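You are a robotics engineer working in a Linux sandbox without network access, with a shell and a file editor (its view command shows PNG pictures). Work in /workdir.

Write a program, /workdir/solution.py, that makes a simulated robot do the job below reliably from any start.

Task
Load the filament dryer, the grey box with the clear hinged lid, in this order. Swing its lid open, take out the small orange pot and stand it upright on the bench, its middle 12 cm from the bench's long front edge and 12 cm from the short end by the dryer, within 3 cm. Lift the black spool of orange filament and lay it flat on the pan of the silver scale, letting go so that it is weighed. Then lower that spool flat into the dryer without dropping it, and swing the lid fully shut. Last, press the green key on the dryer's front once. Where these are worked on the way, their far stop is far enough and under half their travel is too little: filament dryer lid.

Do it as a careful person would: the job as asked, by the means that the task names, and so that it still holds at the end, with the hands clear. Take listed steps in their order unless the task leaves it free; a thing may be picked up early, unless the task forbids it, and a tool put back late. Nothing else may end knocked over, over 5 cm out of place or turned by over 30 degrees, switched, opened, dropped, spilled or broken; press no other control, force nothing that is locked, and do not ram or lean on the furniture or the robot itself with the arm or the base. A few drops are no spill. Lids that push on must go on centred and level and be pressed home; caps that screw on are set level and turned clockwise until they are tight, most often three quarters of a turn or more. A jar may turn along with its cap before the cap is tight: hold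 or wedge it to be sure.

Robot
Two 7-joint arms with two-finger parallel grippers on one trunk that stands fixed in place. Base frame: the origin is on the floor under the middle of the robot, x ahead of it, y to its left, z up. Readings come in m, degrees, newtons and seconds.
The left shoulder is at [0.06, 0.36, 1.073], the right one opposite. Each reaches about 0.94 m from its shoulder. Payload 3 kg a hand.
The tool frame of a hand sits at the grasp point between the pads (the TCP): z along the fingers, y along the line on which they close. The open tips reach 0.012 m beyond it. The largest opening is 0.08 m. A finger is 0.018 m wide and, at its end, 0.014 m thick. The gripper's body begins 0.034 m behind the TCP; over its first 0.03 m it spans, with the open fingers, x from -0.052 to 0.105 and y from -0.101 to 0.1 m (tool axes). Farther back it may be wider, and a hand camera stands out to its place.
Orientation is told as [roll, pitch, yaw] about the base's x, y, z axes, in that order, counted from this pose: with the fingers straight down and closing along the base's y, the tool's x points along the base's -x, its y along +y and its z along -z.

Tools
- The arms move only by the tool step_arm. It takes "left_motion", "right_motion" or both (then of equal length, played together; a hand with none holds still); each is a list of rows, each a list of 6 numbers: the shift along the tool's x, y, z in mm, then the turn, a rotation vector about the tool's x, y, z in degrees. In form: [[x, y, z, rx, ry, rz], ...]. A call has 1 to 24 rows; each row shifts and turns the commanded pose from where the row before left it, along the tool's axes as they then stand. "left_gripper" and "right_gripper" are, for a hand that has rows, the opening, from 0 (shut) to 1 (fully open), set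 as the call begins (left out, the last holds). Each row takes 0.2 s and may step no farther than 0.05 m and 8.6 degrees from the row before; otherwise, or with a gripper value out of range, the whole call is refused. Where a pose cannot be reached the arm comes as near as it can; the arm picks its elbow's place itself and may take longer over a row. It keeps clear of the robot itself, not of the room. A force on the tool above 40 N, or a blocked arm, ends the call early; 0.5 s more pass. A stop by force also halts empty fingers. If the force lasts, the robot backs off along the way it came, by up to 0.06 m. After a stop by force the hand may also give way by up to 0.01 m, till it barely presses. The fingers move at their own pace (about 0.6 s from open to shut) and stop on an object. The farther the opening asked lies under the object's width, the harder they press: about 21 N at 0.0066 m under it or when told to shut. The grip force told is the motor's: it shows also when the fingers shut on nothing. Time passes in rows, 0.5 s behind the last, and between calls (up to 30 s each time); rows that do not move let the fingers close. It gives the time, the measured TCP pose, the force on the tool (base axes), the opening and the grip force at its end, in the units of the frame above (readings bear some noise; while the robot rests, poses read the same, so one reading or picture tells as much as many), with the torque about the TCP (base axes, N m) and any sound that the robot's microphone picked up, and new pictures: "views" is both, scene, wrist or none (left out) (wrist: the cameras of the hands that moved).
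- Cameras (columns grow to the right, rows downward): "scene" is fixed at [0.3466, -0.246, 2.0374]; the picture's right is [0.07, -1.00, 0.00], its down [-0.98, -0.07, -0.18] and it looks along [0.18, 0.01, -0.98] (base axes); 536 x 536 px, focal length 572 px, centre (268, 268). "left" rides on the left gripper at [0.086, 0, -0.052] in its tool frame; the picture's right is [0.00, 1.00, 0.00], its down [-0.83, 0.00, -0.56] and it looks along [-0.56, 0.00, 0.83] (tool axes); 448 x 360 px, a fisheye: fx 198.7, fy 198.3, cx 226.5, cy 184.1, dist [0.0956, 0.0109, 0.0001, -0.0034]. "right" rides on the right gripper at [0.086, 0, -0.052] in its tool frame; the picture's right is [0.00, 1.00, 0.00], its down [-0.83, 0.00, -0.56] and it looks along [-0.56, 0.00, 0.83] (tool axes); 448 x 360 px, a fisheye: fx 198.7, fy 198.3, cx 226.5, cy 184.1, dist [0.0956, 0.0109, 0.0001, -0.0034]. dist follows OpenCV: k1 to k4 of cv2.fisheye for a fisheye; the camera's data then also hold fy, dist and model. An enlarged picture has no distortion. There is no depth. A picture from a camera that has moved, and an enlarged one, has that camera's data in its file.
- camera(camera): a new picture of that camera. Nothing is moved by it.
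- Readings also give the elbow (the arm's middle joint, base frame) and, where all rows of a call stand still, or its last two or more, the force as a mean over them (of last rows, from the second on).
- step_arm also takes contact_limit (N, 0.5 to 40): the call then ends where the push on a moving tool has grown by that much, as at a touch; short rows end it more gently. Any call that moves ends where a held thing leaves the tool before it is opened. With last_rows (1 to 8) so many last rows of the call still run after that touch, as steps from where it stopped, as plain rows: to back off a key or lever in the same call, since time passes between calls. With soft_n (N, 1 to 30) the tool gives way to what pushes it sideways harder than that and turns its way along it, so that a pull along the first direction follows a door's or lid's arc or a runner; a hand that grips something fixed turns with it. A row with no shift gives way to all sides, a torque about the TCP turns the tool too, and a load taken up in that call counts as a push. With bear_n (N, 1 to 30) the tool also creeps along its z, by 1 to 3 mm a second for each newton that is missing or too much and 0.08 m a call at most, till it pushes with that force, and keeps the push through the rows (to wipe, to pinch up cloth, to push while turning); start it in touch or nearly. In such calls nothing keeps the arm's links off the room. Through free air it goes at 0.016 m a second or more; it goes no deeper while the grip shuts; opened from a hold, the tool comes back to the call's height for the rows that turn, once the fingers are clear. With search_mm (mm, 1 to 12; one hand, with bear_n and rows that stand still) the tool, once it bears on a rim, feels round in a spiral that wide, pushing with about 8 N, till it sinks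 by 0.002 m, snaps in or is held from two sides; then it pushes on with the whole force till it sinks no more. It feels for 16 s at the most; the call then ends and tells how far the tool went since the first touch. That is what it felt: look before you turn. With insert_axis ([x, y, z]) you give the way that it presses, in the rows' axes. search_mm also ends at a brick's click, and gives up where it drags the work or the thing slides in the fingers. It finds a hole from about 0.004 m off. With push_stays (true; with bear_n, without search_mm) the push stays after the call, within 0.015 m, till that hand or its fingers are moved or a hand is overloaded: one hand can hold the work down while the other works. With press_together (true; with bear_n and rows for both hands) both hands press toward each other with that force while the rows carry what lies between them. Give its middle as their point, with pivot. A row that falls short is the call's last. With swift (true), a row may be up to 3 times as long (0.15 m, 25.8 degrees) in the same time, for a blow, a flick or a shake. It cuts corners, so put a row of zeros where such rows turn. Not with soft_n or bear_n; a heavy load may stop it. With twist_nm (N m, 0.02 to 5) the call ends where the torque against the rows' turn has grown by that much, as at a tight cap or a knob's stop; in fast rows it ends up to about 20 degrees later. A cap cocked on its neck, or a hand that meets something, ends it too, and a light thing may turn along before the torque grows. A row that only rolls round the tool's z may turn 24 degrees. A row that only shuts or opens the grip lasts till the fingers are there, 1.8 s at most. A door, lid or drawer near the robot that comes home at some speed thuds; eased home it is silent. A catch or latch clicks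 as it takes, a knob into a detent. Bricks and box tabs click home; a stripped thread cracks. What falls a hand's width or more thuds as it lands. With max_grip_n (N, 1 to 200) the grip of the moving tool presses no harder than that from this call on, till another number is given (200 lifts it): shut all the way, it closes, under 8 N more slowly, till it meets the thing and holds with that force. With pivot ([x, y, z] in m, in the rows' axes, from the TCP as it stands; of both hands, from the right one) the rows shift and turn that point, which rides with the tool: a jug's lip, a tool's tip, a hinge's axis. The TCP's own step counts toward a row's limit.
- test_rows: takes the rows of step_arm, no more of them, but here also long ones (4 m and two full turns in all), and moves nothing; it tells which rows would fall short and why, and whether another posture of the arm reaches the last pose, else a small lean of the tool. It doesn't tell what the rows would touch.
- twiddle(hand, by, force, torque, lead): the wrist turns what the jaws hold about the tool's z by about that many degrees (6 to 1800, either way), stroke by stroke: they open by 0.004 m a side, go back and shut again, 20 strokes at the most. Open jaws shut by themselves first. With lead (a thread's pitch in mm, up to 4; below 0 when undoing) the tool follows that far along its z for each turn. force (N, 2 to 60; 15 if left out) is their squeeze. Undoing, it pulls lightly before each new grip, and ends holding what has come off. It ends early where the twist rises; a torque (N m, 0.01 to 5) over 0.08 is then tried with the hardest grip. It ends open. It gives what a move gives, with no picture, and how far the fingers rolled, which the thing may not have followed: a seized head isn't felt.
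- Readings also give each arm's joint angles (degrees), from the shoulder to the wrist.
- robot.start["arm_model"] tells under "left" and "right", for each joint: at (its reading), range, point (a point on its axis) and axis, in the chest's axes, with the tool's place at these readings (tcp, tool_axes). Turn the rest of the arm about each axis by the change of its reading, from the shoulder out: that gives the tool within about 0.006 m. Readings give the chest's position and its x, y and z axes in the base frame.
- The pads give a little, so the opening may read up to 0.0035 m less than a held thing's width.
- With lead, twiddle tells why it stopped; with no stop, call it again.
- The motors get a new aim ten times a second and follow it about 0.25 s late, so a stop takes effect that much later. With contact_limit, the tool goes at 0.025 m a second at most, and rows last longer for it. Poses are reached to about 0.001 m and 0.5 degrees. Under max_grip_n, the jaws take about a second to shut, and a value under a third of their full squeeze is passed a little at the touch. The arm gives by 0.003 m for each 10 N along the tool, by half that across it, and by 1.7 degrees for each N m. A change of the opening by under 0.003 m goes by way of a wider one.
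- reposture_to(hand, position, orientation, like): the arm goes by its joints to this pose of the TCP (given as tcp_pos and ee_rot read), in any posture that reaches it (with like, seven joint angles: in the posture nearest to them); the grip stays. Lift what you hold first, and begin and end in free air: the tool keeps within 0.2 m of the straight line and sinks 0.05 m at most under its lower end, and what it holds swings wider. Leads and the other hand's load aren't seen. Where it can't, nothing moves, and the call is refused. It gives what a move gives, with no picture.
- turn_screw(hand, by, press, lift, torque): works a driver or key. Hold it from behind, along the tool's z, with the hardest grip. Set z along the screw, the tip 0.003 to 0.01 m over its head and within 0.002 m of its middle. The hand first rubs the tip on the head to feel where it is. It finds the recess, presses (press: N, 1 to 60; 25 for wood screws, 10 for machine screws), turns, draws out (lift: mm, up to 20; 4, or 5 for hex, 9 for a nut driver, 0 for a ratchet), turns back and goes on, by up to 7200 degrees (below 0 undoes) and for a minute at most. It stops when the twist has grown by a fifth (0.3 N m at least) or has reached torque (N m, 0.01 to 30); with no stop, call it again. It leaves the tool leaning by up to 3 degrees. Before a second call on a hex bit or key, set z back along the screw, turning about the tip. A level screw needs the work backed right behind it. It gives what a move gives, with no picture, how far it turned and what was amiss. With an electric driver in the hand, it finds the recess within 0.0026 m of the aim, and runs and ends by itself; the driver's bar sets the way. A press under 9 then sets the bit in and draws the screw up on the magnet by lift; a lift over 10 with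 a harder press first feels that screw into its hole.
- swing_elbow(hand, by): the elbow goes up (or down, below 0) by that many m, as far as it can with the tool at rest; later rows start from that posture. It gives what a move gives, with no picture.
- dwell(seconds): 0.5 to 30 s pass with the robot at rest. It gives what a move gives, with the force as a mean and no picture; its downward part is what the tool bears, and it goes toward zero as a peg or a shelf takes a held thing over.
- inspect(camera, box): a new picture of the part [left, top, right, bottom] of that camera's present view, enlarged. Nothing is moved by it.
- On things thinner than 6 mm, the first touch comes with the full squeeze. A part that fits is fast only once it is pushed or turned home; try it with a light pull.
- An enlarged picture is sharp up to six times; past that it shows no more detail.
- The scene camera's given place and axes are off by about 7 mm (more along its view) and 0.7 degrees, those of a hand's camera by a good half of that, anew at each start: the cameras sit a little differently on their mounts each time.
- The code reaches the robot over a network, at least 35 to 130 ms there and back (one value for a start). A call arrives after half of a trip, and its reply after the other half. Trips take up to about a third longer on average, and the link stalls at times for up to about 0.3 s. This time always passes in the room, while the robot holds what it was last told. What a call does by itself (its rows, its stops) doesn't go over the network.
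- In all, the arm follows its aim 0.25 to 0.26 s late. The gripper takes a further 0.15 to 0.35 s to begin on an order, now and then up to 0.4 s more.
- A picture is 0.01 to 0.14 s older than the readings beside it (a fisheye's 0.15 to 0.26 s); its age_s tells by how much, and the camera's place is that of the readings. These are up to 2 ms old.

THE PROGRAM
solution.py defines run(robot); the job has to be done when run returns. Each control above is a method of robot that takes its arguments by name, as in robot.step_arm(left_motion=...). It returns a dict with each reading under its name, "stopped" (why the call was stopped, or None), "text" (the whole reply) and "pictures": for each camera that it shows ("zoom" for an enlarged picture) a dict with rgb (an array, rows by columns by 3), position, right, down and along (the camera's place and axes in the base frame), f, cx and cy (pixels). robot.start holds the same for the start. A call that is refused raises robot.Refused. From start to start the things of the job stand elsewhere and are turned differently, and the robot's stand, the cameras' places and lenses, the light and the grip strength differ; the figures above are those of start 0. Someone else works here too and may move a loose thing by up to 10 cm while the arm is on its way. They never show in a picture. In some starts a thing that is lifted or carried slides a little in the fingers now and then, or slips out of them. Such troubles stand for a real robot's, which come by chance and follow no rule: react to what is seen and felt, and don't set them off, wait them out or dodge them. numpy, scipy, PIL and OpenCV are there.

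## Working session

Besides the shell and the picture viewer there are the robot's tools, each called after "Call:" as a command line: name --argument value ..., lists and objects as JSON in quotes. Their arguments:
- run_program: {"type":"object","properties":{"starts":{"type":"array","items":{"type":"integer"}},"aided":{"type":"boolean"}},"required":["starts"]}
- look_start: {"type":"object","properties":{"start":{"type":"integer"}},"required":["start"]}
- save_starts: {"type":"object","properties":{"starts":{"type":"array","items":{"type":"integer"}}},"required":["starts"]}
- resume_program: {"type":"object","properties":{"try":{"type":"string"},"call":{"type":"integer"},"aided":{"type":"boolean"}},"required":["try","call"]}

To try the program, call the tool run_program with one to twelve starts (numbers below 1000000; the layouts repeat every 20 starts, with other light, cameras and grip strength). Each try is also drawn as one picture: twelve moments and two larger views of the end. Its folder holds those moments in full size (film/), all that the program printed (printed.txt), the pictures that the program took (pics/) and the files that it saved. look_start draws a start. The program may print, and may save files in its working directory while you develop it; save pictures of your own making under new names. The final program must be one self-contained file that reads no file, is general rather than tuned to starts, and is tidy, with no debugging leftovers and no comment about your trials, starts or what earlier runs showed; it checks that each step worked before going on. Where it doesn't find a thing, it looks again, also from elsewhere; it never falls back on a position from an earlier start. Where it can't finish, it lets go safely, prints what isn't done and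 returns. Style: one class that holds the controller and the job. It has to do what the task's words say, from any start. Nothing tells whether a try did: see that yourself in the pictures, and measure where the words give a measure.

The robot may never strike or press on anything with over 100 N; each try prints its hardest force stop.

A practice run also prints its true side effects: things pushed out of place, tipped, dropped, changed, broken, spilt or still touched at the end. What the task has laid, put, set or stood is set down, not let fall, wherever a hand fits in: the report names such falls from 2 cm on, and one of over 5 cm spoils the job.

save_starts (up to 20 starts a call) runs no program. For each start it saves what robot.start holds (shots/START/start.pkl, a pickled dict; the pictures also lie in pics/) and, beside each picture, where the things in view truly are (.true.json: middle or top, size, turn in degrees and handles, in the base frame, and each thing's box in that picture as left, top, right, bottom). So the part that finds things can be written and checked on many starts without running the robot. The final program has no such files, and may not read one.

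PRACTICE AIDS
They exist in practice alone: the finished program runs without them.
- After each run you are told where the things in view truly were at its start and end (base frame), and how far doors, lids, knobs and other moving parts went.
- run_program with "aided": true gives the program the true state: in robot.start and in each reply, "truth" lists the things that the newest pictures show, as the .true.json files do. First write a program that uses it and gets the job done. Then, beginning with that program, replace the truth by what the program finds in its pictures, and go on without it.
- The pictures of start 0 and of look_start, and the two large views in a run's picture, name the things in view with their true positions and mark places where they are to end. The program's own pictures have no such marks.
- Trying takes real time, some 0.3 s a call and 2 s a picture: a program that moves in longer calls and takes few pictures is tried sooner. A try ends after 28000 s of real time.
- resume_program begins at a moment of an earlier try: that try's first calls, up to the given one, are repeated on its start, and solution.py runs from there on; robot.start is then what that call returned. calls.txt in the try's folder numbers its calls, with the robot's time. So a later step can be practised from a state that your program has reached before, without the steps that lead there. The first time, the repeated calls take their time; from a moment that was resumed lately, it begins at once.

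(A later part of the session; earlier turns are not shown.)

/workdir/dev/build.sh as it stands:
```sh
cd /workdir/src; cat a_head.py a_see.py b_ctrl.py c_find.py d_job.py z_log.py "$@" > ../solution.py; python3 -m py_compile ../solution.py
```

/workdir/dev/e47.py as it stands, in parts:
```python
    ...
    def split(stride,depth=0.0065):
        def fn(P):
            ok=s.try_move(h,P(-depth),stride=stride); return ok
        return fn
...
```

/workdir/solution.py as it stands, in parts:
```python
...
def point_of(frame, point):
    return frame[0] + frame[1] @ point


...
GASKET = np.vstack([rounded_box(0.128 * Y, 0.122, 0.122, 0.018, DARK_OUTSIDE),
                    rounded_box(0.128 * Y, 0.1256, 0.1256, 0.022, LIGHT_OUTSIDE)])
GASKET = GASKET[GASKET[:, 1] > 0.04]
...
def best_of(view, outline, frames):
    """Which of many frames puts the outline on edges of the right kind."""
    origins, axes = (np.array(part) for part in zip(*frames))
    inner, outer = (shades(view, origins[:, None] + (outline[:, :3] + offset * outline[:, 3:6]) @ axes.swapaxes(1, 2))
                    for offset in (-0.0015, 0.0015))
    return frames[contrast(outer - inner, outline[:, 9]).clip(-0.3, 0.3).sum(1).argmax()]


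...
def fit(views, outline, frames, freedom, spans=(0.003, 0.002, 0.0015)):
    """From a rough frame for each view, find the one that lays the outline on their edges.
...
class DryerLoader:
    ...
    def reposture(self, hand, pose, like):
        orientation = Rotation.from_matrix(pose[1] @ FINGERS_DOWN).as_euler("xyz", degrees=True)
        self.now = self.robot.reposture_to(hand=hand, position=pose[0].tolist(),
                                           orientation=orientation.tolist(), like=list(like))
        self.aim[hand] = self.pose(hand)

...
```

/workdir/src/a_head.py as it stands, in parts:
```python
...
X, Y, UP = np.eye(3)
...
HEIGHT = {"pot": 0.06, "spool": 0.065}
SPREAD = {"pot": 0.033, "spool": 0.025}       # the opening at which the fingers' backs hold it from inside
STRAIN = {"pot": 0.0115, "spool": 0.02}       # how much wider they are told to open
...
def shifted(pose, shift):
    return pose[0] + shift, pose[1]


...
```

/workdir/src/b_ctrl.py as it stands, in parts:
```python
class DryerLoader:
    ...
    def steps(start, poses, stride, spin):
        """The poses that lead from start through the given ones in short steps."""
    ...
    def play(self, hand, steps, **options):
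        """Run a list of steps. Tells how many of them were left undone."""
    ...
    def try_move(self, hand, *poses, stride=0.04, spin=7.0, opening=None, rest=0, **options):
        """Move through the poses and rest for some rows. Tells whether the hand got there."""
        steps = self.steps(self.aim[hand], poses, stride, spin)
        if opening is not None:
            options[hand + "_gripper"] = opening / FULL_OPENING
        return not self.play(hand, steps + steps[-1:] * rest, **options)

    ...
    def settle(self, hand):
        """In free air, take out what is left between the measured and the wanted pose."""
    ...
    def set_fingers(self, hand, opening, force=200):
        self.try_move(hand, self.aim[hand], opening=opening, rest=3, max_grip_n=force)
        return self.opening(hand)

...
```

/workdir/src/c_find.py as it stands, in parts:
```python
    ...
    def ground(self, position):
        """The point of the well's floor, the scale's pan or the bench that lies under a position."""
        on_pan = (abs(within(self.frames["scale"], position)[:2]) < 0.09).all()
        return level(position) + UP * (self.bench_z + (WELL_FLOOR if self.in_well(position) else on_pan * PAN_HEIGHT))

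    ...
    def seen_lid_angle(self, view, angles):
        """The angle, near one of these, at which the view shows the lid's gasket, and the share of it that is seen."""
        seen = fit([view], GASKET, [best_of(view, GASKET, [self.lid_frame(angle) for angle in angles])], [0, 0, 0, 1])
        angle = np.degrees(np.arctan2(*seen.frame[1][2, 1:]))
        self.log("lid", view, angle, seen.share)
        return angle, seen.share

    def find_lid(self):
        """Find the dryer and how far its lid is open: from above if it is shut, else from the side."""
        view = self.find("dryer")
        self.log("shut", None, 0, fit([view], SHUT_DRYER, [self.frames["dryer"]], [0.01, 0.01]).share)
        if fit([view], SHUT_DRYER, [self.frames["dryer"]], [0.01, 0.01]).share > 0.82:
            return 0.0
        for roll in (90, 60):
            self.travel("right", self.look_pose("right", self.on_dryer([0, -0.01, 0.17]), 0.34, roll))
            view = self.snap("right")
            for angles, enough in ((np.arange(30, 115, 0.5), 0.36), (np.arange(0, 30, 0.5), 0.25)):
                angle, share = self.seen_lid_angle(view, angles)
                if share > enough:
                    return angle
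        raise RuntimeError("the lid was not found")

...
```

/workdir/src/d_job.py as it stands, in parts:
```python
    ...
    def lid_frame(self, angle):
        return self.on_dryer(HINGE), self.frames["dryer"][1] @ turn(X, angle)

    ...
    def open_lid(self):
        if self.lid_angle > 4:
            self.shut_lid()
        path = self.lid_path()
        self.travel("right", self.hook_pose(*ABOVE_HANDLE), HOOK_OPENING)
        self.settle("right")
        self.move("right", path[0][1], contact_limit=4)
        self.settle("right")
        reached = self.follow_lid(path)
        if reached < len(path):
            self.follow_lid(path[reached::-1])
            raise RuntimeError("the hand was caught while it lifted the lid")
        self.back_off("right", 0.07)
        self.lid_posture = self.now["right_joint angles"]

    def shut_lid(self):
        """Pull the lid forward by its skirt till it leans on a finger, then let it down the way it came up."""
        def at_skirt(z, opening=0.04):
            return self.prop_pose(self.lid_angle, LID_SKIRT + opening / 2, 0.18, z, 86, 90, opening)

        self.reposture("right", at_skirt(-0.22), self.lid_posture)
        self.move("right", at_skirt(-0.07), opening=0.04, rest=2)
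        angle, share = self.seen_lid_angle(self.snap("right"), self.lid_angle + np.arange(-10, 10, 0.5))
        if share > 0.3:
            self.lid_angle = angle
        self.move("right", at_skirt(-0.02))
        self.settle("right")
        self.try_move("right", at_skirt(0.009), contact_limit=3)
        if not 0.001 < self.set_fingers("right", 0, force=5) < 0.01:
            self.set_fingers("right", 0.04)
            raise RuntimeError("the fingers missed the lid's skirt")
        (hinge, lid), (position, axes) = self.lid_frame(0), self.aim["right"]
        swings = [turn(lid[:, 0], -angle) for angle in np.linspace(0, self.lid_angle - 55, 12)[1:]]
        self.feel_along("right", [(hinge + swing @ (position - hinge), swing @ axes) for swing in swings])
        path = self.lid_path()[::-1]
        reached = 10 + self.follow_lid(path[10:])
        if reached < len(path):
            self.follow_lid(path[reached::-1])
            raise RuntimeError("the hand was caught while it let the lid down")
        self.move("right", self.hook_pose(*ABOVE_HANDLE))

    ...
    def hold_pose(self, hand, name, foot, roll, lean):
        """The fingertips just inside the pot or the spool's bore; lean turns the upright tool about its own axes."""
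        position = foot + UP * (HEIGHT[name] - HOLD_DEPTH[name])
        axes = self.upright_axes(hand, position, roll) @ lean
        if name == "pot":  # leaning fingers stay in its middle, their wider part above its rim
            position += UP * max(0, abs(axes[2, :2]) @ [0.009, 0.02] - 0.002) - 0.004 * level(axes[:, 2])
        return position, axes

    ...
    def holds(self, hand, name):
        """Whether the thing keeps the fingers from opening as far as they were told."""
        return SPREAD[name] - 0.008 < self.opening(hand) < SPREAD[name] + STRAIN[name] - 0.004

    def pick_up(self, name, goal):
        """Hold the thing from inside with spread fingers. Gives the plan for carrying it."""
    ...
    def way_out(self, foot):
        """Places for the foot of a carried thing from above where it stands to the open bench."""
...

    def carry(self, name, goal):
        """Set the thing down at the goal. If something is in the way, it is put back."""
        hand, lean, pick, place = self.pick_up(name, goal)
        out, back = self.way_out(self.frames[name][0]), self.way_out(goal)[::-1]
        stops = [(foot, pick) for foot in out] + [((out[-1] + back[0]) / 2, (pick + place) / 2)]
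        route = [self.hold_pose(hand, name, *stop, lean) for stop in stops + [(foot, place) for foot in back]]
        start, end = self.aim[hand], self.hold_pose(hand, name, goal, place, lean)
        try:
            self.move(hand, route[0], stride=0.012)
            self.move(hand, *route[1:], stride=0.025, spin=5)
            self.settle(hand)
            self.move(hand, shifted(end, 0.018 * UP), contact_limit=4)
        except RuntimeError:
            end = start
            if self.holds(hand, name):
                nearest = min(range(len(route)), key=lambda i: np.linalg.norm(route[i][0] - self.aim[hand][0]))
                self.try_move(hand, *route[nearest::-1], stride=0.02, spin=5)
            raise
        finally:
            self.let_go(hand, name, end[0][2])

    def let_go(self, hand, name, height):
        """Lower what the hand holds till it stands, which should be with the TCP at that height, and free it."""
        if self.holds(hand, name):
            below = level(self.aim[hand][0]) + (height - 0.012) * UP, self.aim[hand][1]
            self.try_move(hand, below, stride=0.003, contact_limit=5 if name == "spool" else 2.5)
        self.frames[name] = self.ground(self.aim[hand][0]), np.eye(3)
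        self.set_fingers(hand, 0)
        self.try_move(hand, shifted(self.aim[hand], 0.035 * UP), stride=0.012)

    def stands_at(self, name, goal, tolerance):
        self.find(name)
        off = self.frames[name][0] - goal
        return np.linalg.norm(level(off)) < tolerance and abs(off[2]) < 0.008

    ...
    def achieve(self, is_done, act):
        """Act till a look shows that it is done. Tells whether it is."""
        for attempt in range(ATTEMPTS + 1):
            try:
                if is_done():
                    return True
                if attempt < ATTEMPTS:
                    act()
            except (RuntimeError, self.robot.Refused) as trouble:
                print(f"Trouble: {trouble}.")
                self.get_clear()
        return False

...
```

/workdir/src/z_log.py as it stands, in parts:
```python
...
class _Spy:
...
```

```bash
cd /workdir; python3 - <<'EOF'
p='src/c_find.py'; s=open(p).read()
s=s.replace('''        seen = fit([view], GASKET, [best_of(view, GASKET, [self.lid_frame(angle) for angle in angles])], [0, 0, 0, 1])
''','''        ticks = (-0.0025, 0, 0.0025)
        frames = [(point_of(lid, [x, y, 0]), lid[1])
                  for lid, x, y in itertools.product(map(self.lid_frame, angles), ticks, ticks)]
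        seen = fit([view], GASKET, [best_of(view, GASKET, frames)], [0.003, 0.003, 0, 1, 0.005, 0.005])
''')
s=s.replace("((np.arange(30, 115, 0.5), 0.36), (np.arange(0, 30, 0.5), 0.25))","((np.arange(30, 115, 0.5), 0.55), (np.arange(0, 30, 0.5), 0.42))")
open(p,'w').write(s)
p='src/d_job.py'; s=open(p).read()
s=s.replace('''        if self.lid_angle > 4:
            self.shut_lid()
''','''        if self.lid_angle > 4:
            raise RuntimeError("the lid is stuck part of the way open")
''')
s=s.replace('''        self.reposture("right", at_skirt(-0.22), self.lid_posture)
''','''        if self.lid_angle < 60:
            raise RuntimeError("something keeps the lid from shutting")
        self.reposture("right", at_skirt(-0.22), self.lid_posture)
''')
s=s.replace("        if share > 0.3:\n","        if share > 0.7:\n")
open(p,'w').write(s)
EOF
bash dev/build.sh; grep -n "share > 0.7\|0.55), (np" solution.py
```

```text
496:        if seen.share > 0.75:
605:            for angles, enough in ((np.arange(30, 115, 0.5), 0.55), (np.arange(0, 30, 0.5), 0.42)):
709:        if share > 0.7:
```

Call:
run_program --starts '[40,43,45,52,53,55,56,57,58,59]' --aided true

```text
start 40: the program ran to its end; ended at 402 s after 163 calls; force stops 0; side effects: none; picture: runs/050_start40/film.png
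truly, at the start (base frame, m): filament dryer lid middle [0.866, -0.47, 0.879], turned to -0.0 degrees (shut 0.0, open 100.0); printed desiccant pot middle [0.842, -0.445, 0.824], turned -135.0 degrees; bench front strip top [0.969, 0.516, 0.76], turned -135.0 degrees; part-used orange filament spool middle [0.543, 0.109, 0.792], turned 171.0 degrees; kitchen scale pan top [0.783, -0.076, 0.778], turned -135.0 degrees; filament dryer well top [0.87, -0.474, 0.794], turned -135.0 degrees; filament dryer key middle [0.716, -0.422, 0.823], slid to -0.0 (shut 0.0, open 0.003)
truly, at the end (base frame, m): filament dryer lid middle [0.866, -0.47, 0.879], turned to -0.0 degrees (shut 0.0, open 100.0); printed desiccant pot middle [0.379, -0.062, 0.79], turned -68.0 degrees; bench front strip top [0.969, 0.516, 0.76], turned -135.0 degrees; part-used orange filament spool middle [0.867, -0.474, 0.826], turned 155.0 degrees; kitchen scale pan top [0.783, -0.076, 0.778], turned -135.0 degrees; filament dryer well top [0.87, -0.474, 0.794], turned -135.0 degrees; filament dryer key middle [0.716, -0.422, 0.823], slid to -0.0 (shut 0.0, open 0.003); cleaning cloth middle [0.552, -0.247, 0.763], its own corners [[0.545, -0.14, 0.761], [0.54, -0.144, 0.763], [0.543, -0.146, 0.764], [0.548, -0.147, 0.766]], 27% lying open; marker pen cap middle [0.667, -0.365, 0.769], turned 51.0 degrees
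truly, parts that move: filament dryer lid turns from 0 (shut) to 100 (open) degrees: -0 at the start, -0 to 84.7 on the way, -0 at the end; filament dryer key slides from 0 (shut) to 3 (open) mm: -0 at the start, -0 to 3 on the way, -0 at the end; kitchen scale tare button slides from 0 (shut) to 2 (open) mm: -0 at the start, -0 to -0 on the way, -0 at the end
The dryer is loaded and switched on.

start 43: the program ran to its end; ended at 381 s after 158 calls; force stops 0; side effects: none; picture: runs/050_start43/film.png
truly, at the start (base frame, m): filament dryer lid middle [0.901, -0.434, 0.879], turned to -0.0 degrees (shut 0.0, open 100.0); printed desiccant pot middle [0.877, -0.41, 0.824], turned -135.0 degrees; bench front strip top [1.004, 0.552, 0.76], turned -135.0 degrees; part-used orange filament spool middle [0.667, 0.3, 0.792], turned -45.0 degrees; kitchen scale pan top [0.819, -0.041, 0.778], turned -135.0 degrees; filament dryer well top [0.905, -0.438, 0.794], turned -135.0 degrees; filament dryer key middle [0.752, -0.387, 0.823], slid to -0.0 (shut 0.0, open 0.003)
truly, at the end (base frame, m): filament dryer lid middle [0.901, -0.434, 0.879], turned to -0.0 degrees (shut 0.0, open 100.0); printed desiccant pot middle [0.411, -0.027, 0.79], turned -118.0 degrees; bench front strip top [1.004, 0.552, 0.76], turned -135.0 degrees; part-used orange filament spool middle [0.904, -0.436, 0.826], turned -115.0 degrees; kitchen scale pan top [0.819, -0.041, 0.778], turned -135.0 degrees; filament dryer well top [0.905, -0.438, 0.794], turned -135.0 degrees; filament dryer key middle [0.752, -0.387, 0.823], slid to -0.0 (shut 0.0, open 0.003); cleaning cloth middle [0.587, -0.212, 0.763], its own corners [[0.58, -0.104, 0.761], [0.575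, -0.109, 0.763], [0.579, -0.111, 0.764], [0.583, -0.111, 0.766]], 27% lying open; marker pen cap middle [0.703, -0.329, 0.769], turned 51.0 degrees
truly, parts that move: filament dryer lid turns from 0 (shut) to 100 (open) degrees: -0 at the start, -0 to 84.3 on the way, -0 at the end; filament dryer key slides from 0 (shut) to 3 (open) mm: -0 at the start, -0 to 3 on the way, -0 at the end; kitchen scale tare button slides from 0 (shut) to 2 (open) mm: -0 at the start, -0 to -0 on the way, -0 at the end
The dryer is loaded and switched on.

start 45: the program ran to its end; ended at 388 s after 152 calls; force stops 0; side effects: none; picture: runs/050_start45/film.png
truly, at the start (base frame, m): filament dryer lid middle [0.901, -0.434, 0.879], turned to -0.0 degrees (shut 0.0, open 100.0); printed desiccant pot middle [0.877, -0.41, 0.824], turned -135.0 degrees; bench front strip top [1.004, 0.552, 0.76], turned -135.0 degrees; part-used orange filament spool middle [0.708, 0.274, 0.792], turned -173.0 degrees; kitchen scale pan top [0.819, -0.041, 0.778], turned -135.0 degrees; filament dryer well top [0.905, -0.438, 0.794], turned -135.0 degrees; filament dryer key middle [0.752, -0.387, 0.823], slid to -0.0 (shut 0.0, open 0.003)
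truly, at the end (base frame, m): filament dryer lid middle [0.901, -0.434, 0.879], turned to -0.0 degrees (shut 0.0, open 100.0); printed desiccant pot middle [0.412, -0.028, 0.79], turned -118.0 degrees; bench front strip top [1.004, 0.552, 0.76], turned -135.0 degrees; part-used orange filament spool middle [0.905, -0.439, 0.826], turned 138.0 degrees; kitchen scale pan top [0.819, -0.041, 0.778], turned -135.0 degrees; filament dryer well top [0.905, -0.438, 0.794], turned -135.0 degrees; filament dryer key middle [0.752, -0.387, 0.823], slid to -0.0 (shut 0.0, open 0.003); cleaning cloth middle [0.587, -0.212, 0.763], its own corners [[0.58, -0.104, 0.761], [0.575, -0.109, 0.763], [0.579, -0.111, 0.764], [0.583, -0.111, 0.766]], 27% lying open; marker pen cap middle [0.703, -0.329, 0.769], turned 51.0 degrees
truly, parts that move: filament dryer lid turns from 0 (shut) to 100 (open) degrees: -0 at the start, -0 to 85 on the way, -0 at the end; filament dryer key slides from 0 (shut) to 3 (open) mm: -0 at the start, -0 to 3 on the way, -0 at the end; kitchen scale tare button slides from 0 (shut) to 2 (open) mm: -0 at the start, -0 to -0 on the way, -0 at the end
The dryer is loaded and switched on.

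start 52: the program ran to its end; ended at 377 s after 154 calls; force stops 0; side effects: none; picture: runs/050_start52/film.png
truly, at the start (base frame, m): filament dryer lid middle [0.901, -0.434, 0.879], turned to -0.0 degrees (shut 0.0, open 100.0); printed desiccant pot middle [0.877, -0.41, 0.824], turned -135.0 degrees; bench front strip top [1.004, 0.552, 0.76], turned -135.0 degrees; part-used orange filament spool middle [0.713, 0.282, 0.792], turned 14.0 degrees; kitchen scale pan top [0.819, -0.041, 0.778], turned -135.0 degrees; filament dryer key middle [0.752, -0.387, 0.823], slid to -0.0 (shut 0.0, open 0.003)
truly, at the end (base frame, m): filament dryer lid middle [0.901, -0.434, 0.879], turned to -0.0 degrees (shut 0.0, open 100.0); printed desiccant pot middle [0.413, -0.03, 0.79], turned -114.0 degrees; bench front strip top [1.004, 0.552, 0.76], turned -135.0 degrees; part-used orange filament spool middle [0.905, -0.439, 0.826], turned -35.0 degrees; kitchen scale pan top [0.819, -0.041, 0.778], turned -135.0 degrees; filament dryer well top [0.905, -0.438, 0.794], turned -135.0 degrees; filament dryer key middle [0.752, -0.387, 0.823], slid to -0.0 (shut 0.0, open 0.003); cleaning cloth middle [0.587, -0.212, 0.763], its own corners [[0.58, -0.104, 0.761], [0.575, -0.109, 0.763], [0.579, -0.111, 0.764], [0.583, -0.111, 0.766]], 27% lying open; marker pen cap middle [0.703, -0.33, 0.769], turned 51.0 degrees
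truly, parts that move: filament dryer lid turns from 0 (shut) to 100 (open) degrees: -0 at the start, -0 to 83.9 on the way, -0 at the end; filament dryer key slides from 0 (shut) to 3 (open) mm: -0 at the start, -0 to 3 on the way, -0 at the end; kitchen scale tare button slides from 0 (shut) to 2 (open) mm: -0 at the start, -0 to -0 on the way, -0 at the end
The dryer is loaded and switched on.

start 53: the program ran to its end; ended at 376 s after 155 calls; force stops 0; side effects: none; picture: runs/050_start53/film.png
truly, at the start (base frame, m): filament dryer lid middle [0.901, -0.434, 0.879], turned to -0.0 degrees (shut 0.0, open 100.0); printed desiccant pot middle [0.877, -0.41, 0.824], turned -135.0 degrees; bench front strip top [1.004, 0.552, 0.76], turned -135.0 degrees; part-used orange filament spool middle [0.604, 0.195, 0.792], turned 139.0 degrees; kitchen scale pan top [0.819, -0.041, 0.778], turned -135.0 degrees; filament dryer well top [0.905, -0.438, 0.794], turned -135.0 degrees; filament dryer key middle [0.752, -0.387, 0.823], slid to -0.0 (shut 0.0, open 0.003)
truly, at the end (base frame, m): filament dryer lid middle [0.901, -0.434, 0.879], turned to -0.0 degrees (shut 0.0, open 100.0); printed desiccant pot middle [0.416, -0.027, 0.79], turned -132.0 degrees; bench front strip top [1.004, 0.552, 0.76], turned -135.0 degrees; part-used orange filament spool middle [0.904, -0.438, 0.826], turned 160.0 degrees; kitchen scale pan top [0.819, -0.041, 0.778], turned -135.0 degrees; filament dryer well top [0.905, -0.438, 0.794], turned -135.0 degrees; filament dryer key middle [0.752, -0.387, 0.823], slid to -0.0 (shut 0.0, open 0.003); cleaning cloth middle [0.587, -0.212, 0.763], its own corners [[0.58, -0.104, 0.761], [0.575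, -0.109, 0.763], [0.579, -0.111, 0.764], [0.583, -0.111, 0.766]], 27% lying open; marker pen cap middle [0.703, -0.329, 0.769], turned 51.0 degrees
truly, parts that move: filament dryer lid turns from 0 (shut) to 100 (open) degrees: -0 at the start, -0 to 84.3 on the way, -0 at the end; filament dryer key slides from 0 (shut) to 3 (open) mm: -0 at the start, -0 to 3 on the way, -0 at the end; kitchen scale tare button slides from 0 (shut) to 2 (open) mm: -0 at the start, -0 to -0 on the way, -0 at the end
The dryer is loaded and switched on.

start 55: the program ran to its end; ended at 368 s after 150 calls; force stops 0; side effects: none; picture: runs/050_start55/film.png
truly, at the start (base frame, m): filament dryer lid middle [0.866, -0.47, 0.879], turned to -0.0 degrees (shut 0.0, open 100.0); printed desiccant pot middle [0.842, -0.445, 0.824], turned -135.0 degrees; bench front strip top [0.969, 0.516, 0.76], turned -135.0 degrees; part-used orange filament spool middle [0.604, 0.207, 0.792], turned 58.0 degrees; kitchen scale pan top [0.783, -0.076, 0.778], turned -135.0 degrees; filament dryer well top [0.87, -0.474, 0.794], turned -135.0 degrees; filament dryer key middle [0.716, -0.422, 0.823], slid to -0.0 (shut 0.0, open 0.003)
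truly, at the end (base frame, m): filament dryer lid middle [0.866, -0.47, 0.879], turned to -0.0 degrees (shut 0.0, open 100.0); printed desiccant pot middle [0.371, -0.065, 0.79], turned -98.0 degrees; bench front strip top [0.969, 0.516, 0.76], turned -135.0 degrees; part-used orange filament spool middle [0.867, -0.475, 0.826], turned 43.0 degrees; kitchen scale pan top [0.783, -0.076, 0.778], turned -135.0 degrees; filament dryer well top [0.87, -0.474, 0.794], turned -135.0 degrees; filament dryer key middle [0.716, -0.422, 0.823], slid to -0.0 (shut 0.0, open 0.003); cleaning cloth middle [0.552, -0.247, 0.763], its own corners [[0.545, -0.14, 0.761], [0.54, -0.144, 0.763], [0.543, -0.146, 0.764], [0.548, -0.147, 0.766]], 27% lying open; marker pen cap middle [0.667, -0.365, 0.769], turned 51.0 degrees
truly, parts that move: filament dryer lid turns from 0 (shut) to 100 (open) degrees: -0 at the start, -0 to 84.2 on the way, -0 at the end; filament dryer key slides from 0 (shut) to 3 (open) mm: -0 at the start, -0 to 3 on the way, -0 at the end; kitchen scale tare button slides from 0 (shut) to 2 (open) mm: -0 at the start, -0 to -0 on the way, -0 at the end
The dryer is loaded and switched on.

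start 56: the program ran to its end; ended at 370 s after 154 calls; force stops 0; side effects: none; picture: runs/050_start56/film.png
truly, at the start (base frame, m): filament dryer lid middle [0.901, -0.434, 0.879], turned to -0.0 degrees (shut 0.0, open 100.0); printed desiccant pot middle [0.877, -0.41, 0.824], turned -135.0 degrees; bench front strip top [1.004, 0.552, 0.76], turned -135.0 degrees; part-used orange filament spool middle [0.552, 0.143, 0.792], turned 120.0 degrees; kitchen scale pan top [0.819, -0.041, 0.778], turned -135.0 degrees; filament dryer well top [0.905, -0.438, 0.794], turned -135.0 degrees; filament dryer key middle [0.752, -0.387, 0.823], slid to -0.0 (shut 0.0, open 0.003)
truly, at the end (base frame, m): filament dryer lid middle [0.901, -0.434, 0.879], turned to -0.0 degrees (shut 0.0, open 100.0); printed desiccant pot middle [0.413, -0.029, 0.79], turned -119.0 degrees; bench front strip top [1.004, 0.552, 0.76], turned -135.0 degrees; part-used orange filament spool middle [0.904, -0.438, 0.826], turned 140.0 degrees; kitchen scale pan top [0.819, -0.041, 0.778], turned -135.0 degrees; filament dryer well top [0.905, -0.438, 0.794], turned -135.0 degrees; filament dryer key middle [0.752, -0.387, 0.823], slid to -0.0 (shut 0.0, open 0.003); cleaning cloth middle [0.587, -0.212, 0.763], its own corners [[0.58, -0.104, 0.761], [0.575, -0.109, 0.763], [0.579, -0.111, 0.764], [0.583, -0.111, 0.766]], 27% lying open; marker pen cap middle [0.703, -0.33, 0.769], turned 51.0 degrees
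truly, parts that move: filament dryer lid turns from 0 (shut) to 100 (open) degrees: -0 at the start, -0 to 83.8 on the way, -0 at the end; filament dryer key slides from 0 (shut) to 3 (open) mm: -0 at the start, -0 to 3 on the way, -0 at the end; kitchen scale tare button slides from 0 (shut) to 2 (open) mm: -0 at the start, -0 to -0 on the way, -0 at the end
The dryer is loaded and switched on.

start 57: the program ran to its end; ended at 381 s after 159 calls; force stops 0; side effects: none; picture: runs/050_start57/film.png
truly, at the start (base frame, m): filament dryer lid middle [0.901, -0.434, 0.879], turned to -0.0 degrees (shut 0.0, open 100.0); printed desiccant pot middle [0.877, -0.41, 0.824], turned -135.0 degrees; bench front strip top [1.004, 0.552, 0.76], turned -135.0 degrees; part-used orange filament spool middle [0.59, 0.161, 0.792], turned 155.0 degrees; kitchen scale pan top [0.819, -0.041, 0.778], turned -135.0 degrees; filament dryer well top [0.905, -0.438, 0.794], turned -135.0 degrees; filament dryer key middle [0.752, -0.387, 0.823], slid to -0.0 (shut 0.0, open 0.003)
truly, at the end (base frame, m): filament dryer lid middle [0.901, -0.434, 0.879], turned to -0.0 degrees (shut 0.0, open 100.0); printed desiccant pot middle [0.413, -0.028, 0.79], turned -118.0 degrees; bench front strip top [1.004, 0.552, 0.76], turned -135.0 degrees; part-used orange filament spool middle [0.905, -0.439, 0.826], turned 177.0 degrees; kitchen scale pan top [0.819, -0.041, 0.778], turned -135.0 degrees; filament dryer well top [0.905, -0.438, 0.794], turned -135.0 degrees; filament dryer key middle [0.752, -0.387, 0.823], slid to -0.0 (shut 0.0, open 0.003); cleaning cloth middle [0.587, -0.212, 0.763], its own corners [[0.58, -0.104, 0.761], [0.575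, -0.109, 0.763], [0.579, -0.111, 0.764], [0.583, -0.111, 0.766]], 27% lying open; marker pen cap middle [0.703, -0.329, 0.769], turned 51.0 degrees
truly, parts that move: filament dryer lid turns from 0 (shut) to 100 (open) degrees: -0 at the start, -0 to 84.1 on the way, -0 at the end; filament dryer key slides from 0 (shut) to 3 (open) mm: -0 at the start, -0 to 3 on the way, -0 at the end; kitchen scale tare button slides from 0 (shut) to 2 (open) mm: -0 at the start, -0 to -0 on the way, -0 at the end
The dryer is loaded and switched on.

start 58: the program ran to its end; ended at 370 s after 153 calls; force stops 0; side effects: none; picture: runs/050_start58/film.png
truly, at the start (base frame, m): filament dryer lid middle [0.901, -0.434, 0.879], turned to -0.0 degrees (shut 0.0, open 100.0); printed desiccant pot middle [0.877, -0.41, 0.824], turned -135.0 degrees; bench front strip top [1.004, 0.552, 0.76], turned -135.0 degrees; part-used orange filament spool middle [0.53, 0.088, 0.792], turned -127.0 degrees; kitchen scale pan top [0.819, -0.041, 0.778], turned -135.0 degrees; filament dryer key middle [0.752, -0.387, 0.823], slid to -0.0 (shut 0.0, open 0.003)
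truly, at the end (base frame, m): filament dryer lid middle [0.901, -0.434, 0.879], turned to -0.0 degrees (shut 0.0, open 100.0); printed desiccant pot middle [0.414, -0.029, 0.79], turned -118.0 degrees; bench front strip top [1.004, 0.552, 0.76], turned -135.0 degrees; part-used orange filament spool middle [0.906, -0.439, 0.826], turned -101.0 degrees; kitchen scale pan top [0.819, -0.041, 0.778], turned -135.0 degrees; filament dryer well top [0.905, -0.438, 0.794], turned -135.0 degrees; filament dryer key middle [0.752, -0.387, 0.823], slid to -0.0 (shut 0.0, open 0.003); cleaning cloth middle [0.587, -0.212, 0.763], its own corners [[0.58, -0.104, 0.761], [0.575, -0.109, 0.763], [0.579, -0.111, 0.764], [0.583, -0.111, 0.766]], 27% lying open; marker pen cap middle [0.703, -0.329, 0.769], turned 51.0 degrees
truly, parts that move: filament dryer lid turns from 0 (shut) to 100 (open) degrees: -0 at the start, -0 to 84.2 on the way, -0 at the end; filament dryer key slides from 0 (shut) to 3 (open) mm: -0 at the start, -0 to 3 on the way, -0 at the end; kitchen scale tare button slides from 0 (shut) to 2 (open) mm: -0 at the start, -0 to -0 on the way, -0 at the end
The dryer is loaded and switched on.

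start 59: the program ran to its end; ended at 372 s after 148 calls; force stops 0; side effects: none; picture: runs/050_start59/film.png
truly, at the start (base frame, m): filament dryer lid middle [0.901, -0.434, 0.879], turned to -0.0 degrees (shut 0.0, open 100.0); printed desiccant pot middle [0.877, -0.41, 0.824], turned -135.0 degrees; bench front strip top [1.004, 0.552, 0.76], turned -135.0 degrees; part-used orange filament spool middle [0.74, 0.267, 0.792], turned -141.0 degrees; kitchen scale pan top [0.819, -0.041, 0.778], turned -135.0 degrees; filament dryer well top [0.905, -0.438, 0.794], turned -135.0 degrees
truly, at the end (base frame, m): filament dryer lid middle [0.901, -0.434, 0.879], turned to -0.0 degrees (shut 0.0, open 100.0); printed desiccant pot middle [0.412, -0.027, 0.79], turned -118.0 degrees; bench front strip top [1.004, 0.552, 0.76], turned -135.0 degrees; part-used orange filament spool middle [0.902, -0.443, 0.826], turned 145.0 degrees; kitchen scale pan top [0.819, -0.041, 0.778], turned -135.0 degrees; filament dryer well top [0.905, -0.438, 0.794], turned -135.0 degrees; filament dryer key middle [0.752, -0.387, 0.823], slid to -0.0 (shut 0.0, open 0.003); cleaning cloth middle [0.587, -0.212, 0.763], its own corners [[0.58, -0.104, 0.761], [0.575, -0.109, 0.763], [0.579, -0.111, 0.764], [0.583, -0.111, 0.766]], 27% lying open; marker pen cap middle [0.703, -0.33, 0.769], turned 51.0 degrees
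truly, parts that move: filament dryer lid turns from 0 (shut) to 100 (open) degrees: -0 at the start, -0 to 84.3 on the way, -0 at the end; filament dryer key slides from 0 (shut) to 3 (open) mm: -0 at the start, -0 to 3 on the way, -0 at the end; kitchen scale tare button slides from 0 (shut) to 2 (open) mm: -0 at the start, -0 to -0 on the way, -0 at the end
The dryer is loaded and switched on.
```

```bash
cd /workdir; python3 dev/sum.py '050*' | grep -v -E 'moved.*(pot_stands|spool_is)' | cut -c1-420; grep -h 'heard' runs/050*/log.txt | sed 's/ r t=.*heard/ heard/; s/^[0-9]* //' | sort | uniq -c
cat > dev/disp.py <<'EOF'
import sys,glob,cv2,numpy as np,re
ims=[]
for d in sorted(glob.glob('runs/'+sys.argv[1]+'*'),key=lambda d:int(d.split('start')[1])):
    f=sorted(glob.glob(d+'/pics/*right*.png'))[-1]
    im=cv2.imread(f); im=cv2.resize(im[40:300,60:400],None,fx=0.9,fy=0.9); cv2.putText(im,d.split('start')[1],(4,20),0,0.7,(0,255,255),2); ims.append(im)
while len(ims)%4: ims.append(ims[0]*0)
cv2.imwrite('dev/o.png',np.vstack([np.hstack(ims[i:i+4]) for i in range(0,len(ims),4)]))
EOF
python3 dev/disp.py 050
```

```text
050_start40 dryer* .93/0 | bench corner .75 | shut .93 .55 .56 .57 .53 .93 | lid .87 .85 .87 .89 .84 | pot 1.0/1 .97/1 1.0/1 1.0/0 | plan (right,6,0,130,130) (right,6,0,115,130) (right,0,0,130,130) (right,0,0,130,130) (right,6,0,130,170) | pot? 1.0/1 .28/2 | spool .82/2 .88/2 .88/2 .84/1 | scale .89/1 | spool? .20/1 .28/3 | display 0.99 0.38
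      129 shut_lid>follow_lid>feel_along  ["stopped in row 4 (right hand): the force on the tool changed by as much as was asked; the commanded pose now lies on the row's line, as far along as the tool got"]
      touch [('0.8162', '0.0352/0.1'), ('0.8404', '0.0276/0.1'), ('0.8549', '0.0275/0.1')]
      moved 46 stand_pot>carry>pick_up>snap cant pot [ 0.842 -0.445  0.824] [ 0.826 -0.502  0.824] 0
050_start43 dryer* .93/0 | bench corner .72 | shut .93 .52 .52 .52 .52 .92 | lid .79 .78 .77 .78 .77 | pot 1.0/1 1.0/0 1.0/1 | plan (right,6,0,160,130) (left,20,0,130,180) (left,20,0,130,180) (right,16,0,130,160) | pot? .00/1 | spool .85/1 .90/2 .89/2 .87/2 | scale .91/1 | spool? .00/1 .20/2 | display 0.99 0.31
      touch [('0.8162', '0.0345/0.0'), ('0.8411', '0.0266/0.0'), ('0.8564', '0.0268/0.1')]
050_start45 dryer* .93/1 | bench corner .76 | shut .93 .51 .46 .47 .52 .92 | lid .84 .85 .86 .88 .88 | pot 1.0/1 1.0/0 1.0/1 | plan (right,6,0,160,130) (left,22,0,130,160) (left,22,0,130,160) (right,16,0,130,160) | pot? .00/1 | spool .84/1 .91/2 .91/2 .88/2 | scale .88/1 | spool? .00/1 .20/3 | display 1.0  0.32
      touch [('0.8168', '0.0328/0.1'), ('0.8419', '0.0252/0.2'), ('0.8568', '0.0247/0.1')]
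050_start52 dryer* .95/0 | bench corner .78 | shut .97 .53 .54 .54 .54 .96 | lid .83 .83 .83 .84 .85 | pot 1.0/1 1.0/1 1.0/0 | plan (right,6,0,155,130) (left,22,0,130,160) (left,22,0,130,160) (right,16,0,130,160) | pot? .00/1 | spool .82/2 .89/2 .89/2 .85/2 | scale .92/1 | spool? .00/2 .28/3 | display 0.99 0.32
      touch [('0.8179', '0.0338/0.1'), ('0.8418', '0.0261/0.0'), ('0.8576', '0.0265/0.0')]
050_start53 dryer* .94/0 | bench corner .78 | shut .97 .67 .67 .67 .68 .96 | lid .91 .91 .88 .94 .89 | pot 1.0/1 1.0/0 1.0/1 | plan (right,6,0,155,130) (right,8,0,130,170) (right,8,0,130,170) (right,16,0,130,160) | pot? .00/1 | spool .78/1 .87/2 .87/2 .85/2 | scale .93/1 | spool? .00/1 .28/4 | display 0.99 0.35
      touch [('0.8169', '0.0359/0.0'), ('0.8413', '0.0281/0.0'), ('0.8577', '0.0285/0.0')]
050_start55 dryer* .92/0 | bench corner .62 | shut .93 .56 .56 .55 .58 .93 | lid .86 .86 .85 .86 .86 | pot 1.0/1 1.0/1 1.0/1 | plan (right,6,0,130,130) (right,0,0,130,130) (right,0,0,130,130) (right,6,0,130,170) | pot? .00/1 | spool .80/3 .86/2 .86/2 .86/1 | scale .87/1 | spool? .28/0 .28/3 | display 0.99 0.38
      touch [('0.8157', '0.0334/0.2'), ('0.8399', '0.0254/0.0'), ('0.8567', '0.0261/0.0')]
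050_start56 dryer* .92/1 | bench corner .71 | shut .93 .52 .52 .52 .52 .93 | lid .80 .80 .80 .78 .79 | pot 1.0/1 1.0/1 1.0/1 | plan (right,6,0,160,130) (right,8,0,130,170) (right,8,0,130,170) (right,16,0,130,160) | pot? .00/1 | spool .80/1 .91/2 .93/2 .89/2 | scale .91/1 | spool? .00/1 .28/4 | display 0.99 0.36
      touch [('0.8164', '0.0338/0.2'), ('0.8421', '0.0268/0.1'), ('0.8588', '0.0261/0.0')]
050_start57 dryer* .92/1 | bench corner .71 | shut .94 .52 .52 .53 .52 .93 | lid .80 .80 .83 .83 .82 | pot 1.0/1 1.0/1 1.0/1 | plan (right,6,0,160,130) (right,8,0,130,170) (right,8,0,130,170) (right,8,0,130,170) (right,16,0,130,160) | pot? .20/1 | spool .81/1 .83/2 .89/2 .90/2 .88/2 | scale .89/1 | spool? 1.0/2 .20/1 .28/4 | display 1.0  0.29
      touch [('0.8167', '0.0341/0.0'), ('0.842', '0.0262/0.0'), ('0.8584', '0.0276/0.1')]
      moved 67 weigh_spool>carry>pick_up>snap nt spool [0.59  0.161 0.792] [0.624 0.112 0.792] 0
050_start58 dryer* .93/1 | bench corner .77 | shut .93 .53 .53 .53 .55 .93 | lid .80 .80 .82 .82 .86 | pot 1.0/1 1.0/1 1.0/1 | plan (right,6,0,160,130) (right,8,0,130,175) (right,8,0,130,175) (right,16,0,130,160) | pot? .00/1 | spool .87/3 .93/2 .92/2 .87/2 | scale .88/1 | spool? .28/1 .28/3 | display 0.99 0.30
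      touch [('0.816', '0.0351/0.1'), ('0.8415', '0.0263/0.3'), ('0.8587', '0.027/0.0')]
050_start59 dryer* .92/1 | bench corner .75 | shut .92 .51 .52 .52 .51 .92 | lid .76 .77 .75 .77 .83 | pot 1.0/1 1.0/1 1.0/1 | plan (right,6,0,160,130) (left,20,0,130,180) (left,20,0,130,180) (right,16,0,130,160) | pot? .00/1 | spool .77/3 .90/2 .91/2 .88/2 | scale .88/1 | spool? .00/3 .20/3 | display 0.99 0.32
      touch [('0.817', '0.0345/0.1'), ('0.8413', '0.0273/0.1'), ('0.858', '0.0296/0.1')]
     10 press_key step_arm heard: click']
```

View /workdir/dev/o.png

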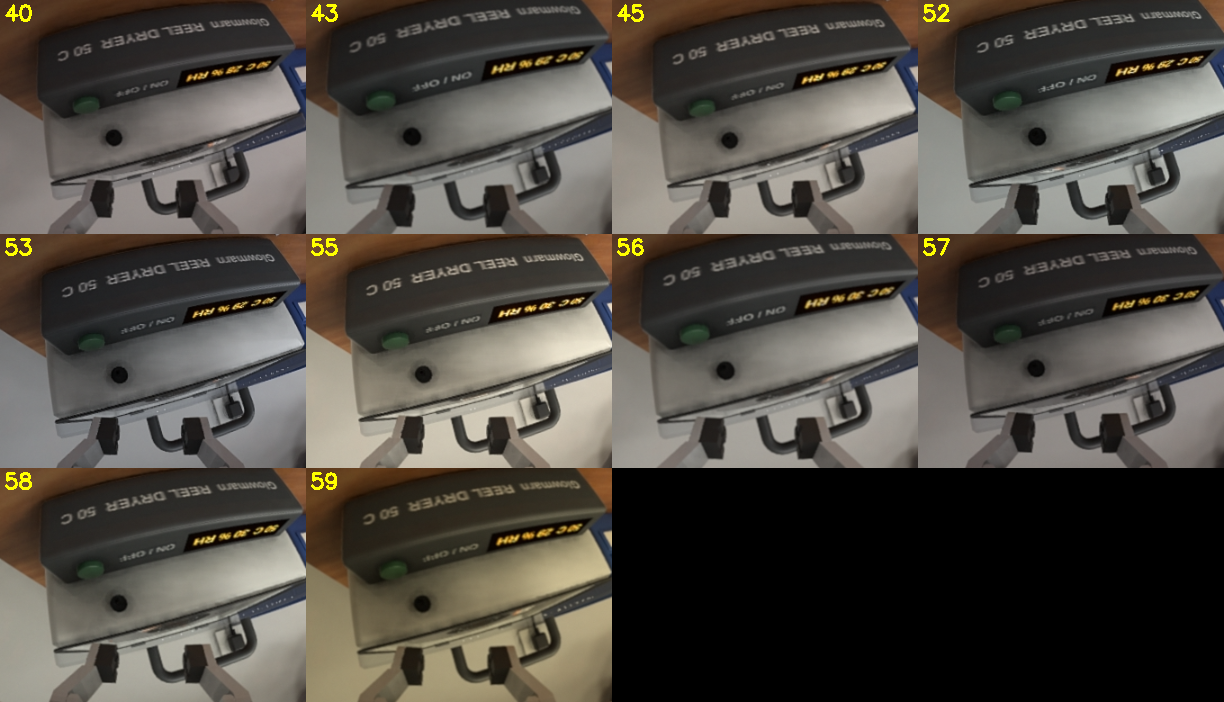

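```bash
cd /workdir; cp -r src old/src_050; python3 - <<'EOF'
p='src/d_job.py'; s=open(p).read()
old=s[s.index("    def carry"):s.index("    def stands_at")]
s=s.replace(old,'''    def carry(self, name, goal):
        """Set the thing down at the goal. If something is in the way, it is put back."""
        hand, lean, pick, place = self.pick_up(name, goal)
        out, back = self.way_out(self.frames[name][0]), self.way_out(goal)[::-1]
        stops = [(foot, pick) for foot in out] + [((out[-1] + back[0]) / 2, (pick + place) / 2)]
        route = [self.hold_pose(hand, name, *stop, lean) for stop in stops + [(foot, place) for foot in back]]
        passed = []
        try:
            for pose in route:
                self.move(hand, pose, stride=0.025 if passed else 0.012, spin=5)
                if not self.holds(hand, name):
                    raise RuntimeError(f"the {name} slipped from the fingers")
                passed.append(pose)
            self.settle(hand)
            self.move(hand, self.hold_pose(hand, name, goal + 0.018 * UP, place, lean), contact_limit=4)
        except RuntimeError:
            if passed and self.holds(hand, name):
                self.try_move(hand, *passed[::-1], stride=0.02, spin=5)
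            raise
        finally:
            self.let_go(hand, name)

    def let_go(self, hand, name):
        """Lower what the hand holds till it is felt to stand, and free it."""
        position, axes = self.aim[hand]
        self.frames[name] = self.ground(position), np.eye(3)
        if self.holds(hand, name):
            below = self.ground(position) + (HEIGHT[name] - 0.014) * UP, axes
            self.try_move(hand, below, stride=0.003, contact_limit=5 if name == "spool" else 2.5)
        self.set_fingers(hand, 0)
        self.try_move(hand, shifted(self.aim[hand], 0.035 * UP), stride=0.012)

''')
s=s.replace("except (RuntimeError, self.robot.Refused) as trouble:","except (RuntimeError, ValueError, self.robot.Refused) as trouble:")
open(p,'w').write(s)
EOF
cat > dev/e52.py <<'EOF'


def run(robot):
    # dev only: drop the thing once, part of the way along a chosen leg
    sp=np.array([t for t in robot.start['truth'] if 'spool' in t['name']][0]['centre'])
    cases={0.62:('pot',0,0.4),0.633:('pot',4,0.8),0.584:('spool',0,0.5),0.59:('spool',3,0.5),0.604:('pot',1,0.3)}
    want=cases[min(cases,key=lambda x:abs(x-sp[0]))]; print('case',want)
    s=DryerLoader(_Spy(robot)); st={'leg':-1,'done':False}; mv=s.move
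    def move(hand,*poses,**kw):
        f=_sys._getframe(1)
        if f.f_code.co_name=='carry' and f.f_locals['name']==want[0] and kw.get('spin')==5 and not st['done']:
            st['leg']+=1
            if st['leg']==want[1]:
                st['done']=True; steps=s.steps(s.aim[hand],poses,kw['stride'],5); k=max(1,int(len(steps)*want[2]))
                s.play(hand,steps[:k]); s.set_fingers(hand,0); s.move(hand,shifted(s.aim[hand],0.02*UP)); s.set_fingers(hand,SPREAD[want[0]]+STRAIN[want[0]])
        return mv(hand,*poses,**kw)
    s.move=move
    s.run()
EOF
bash dev/build.sh ../dev/e52.py
```

```text
(no output)
```

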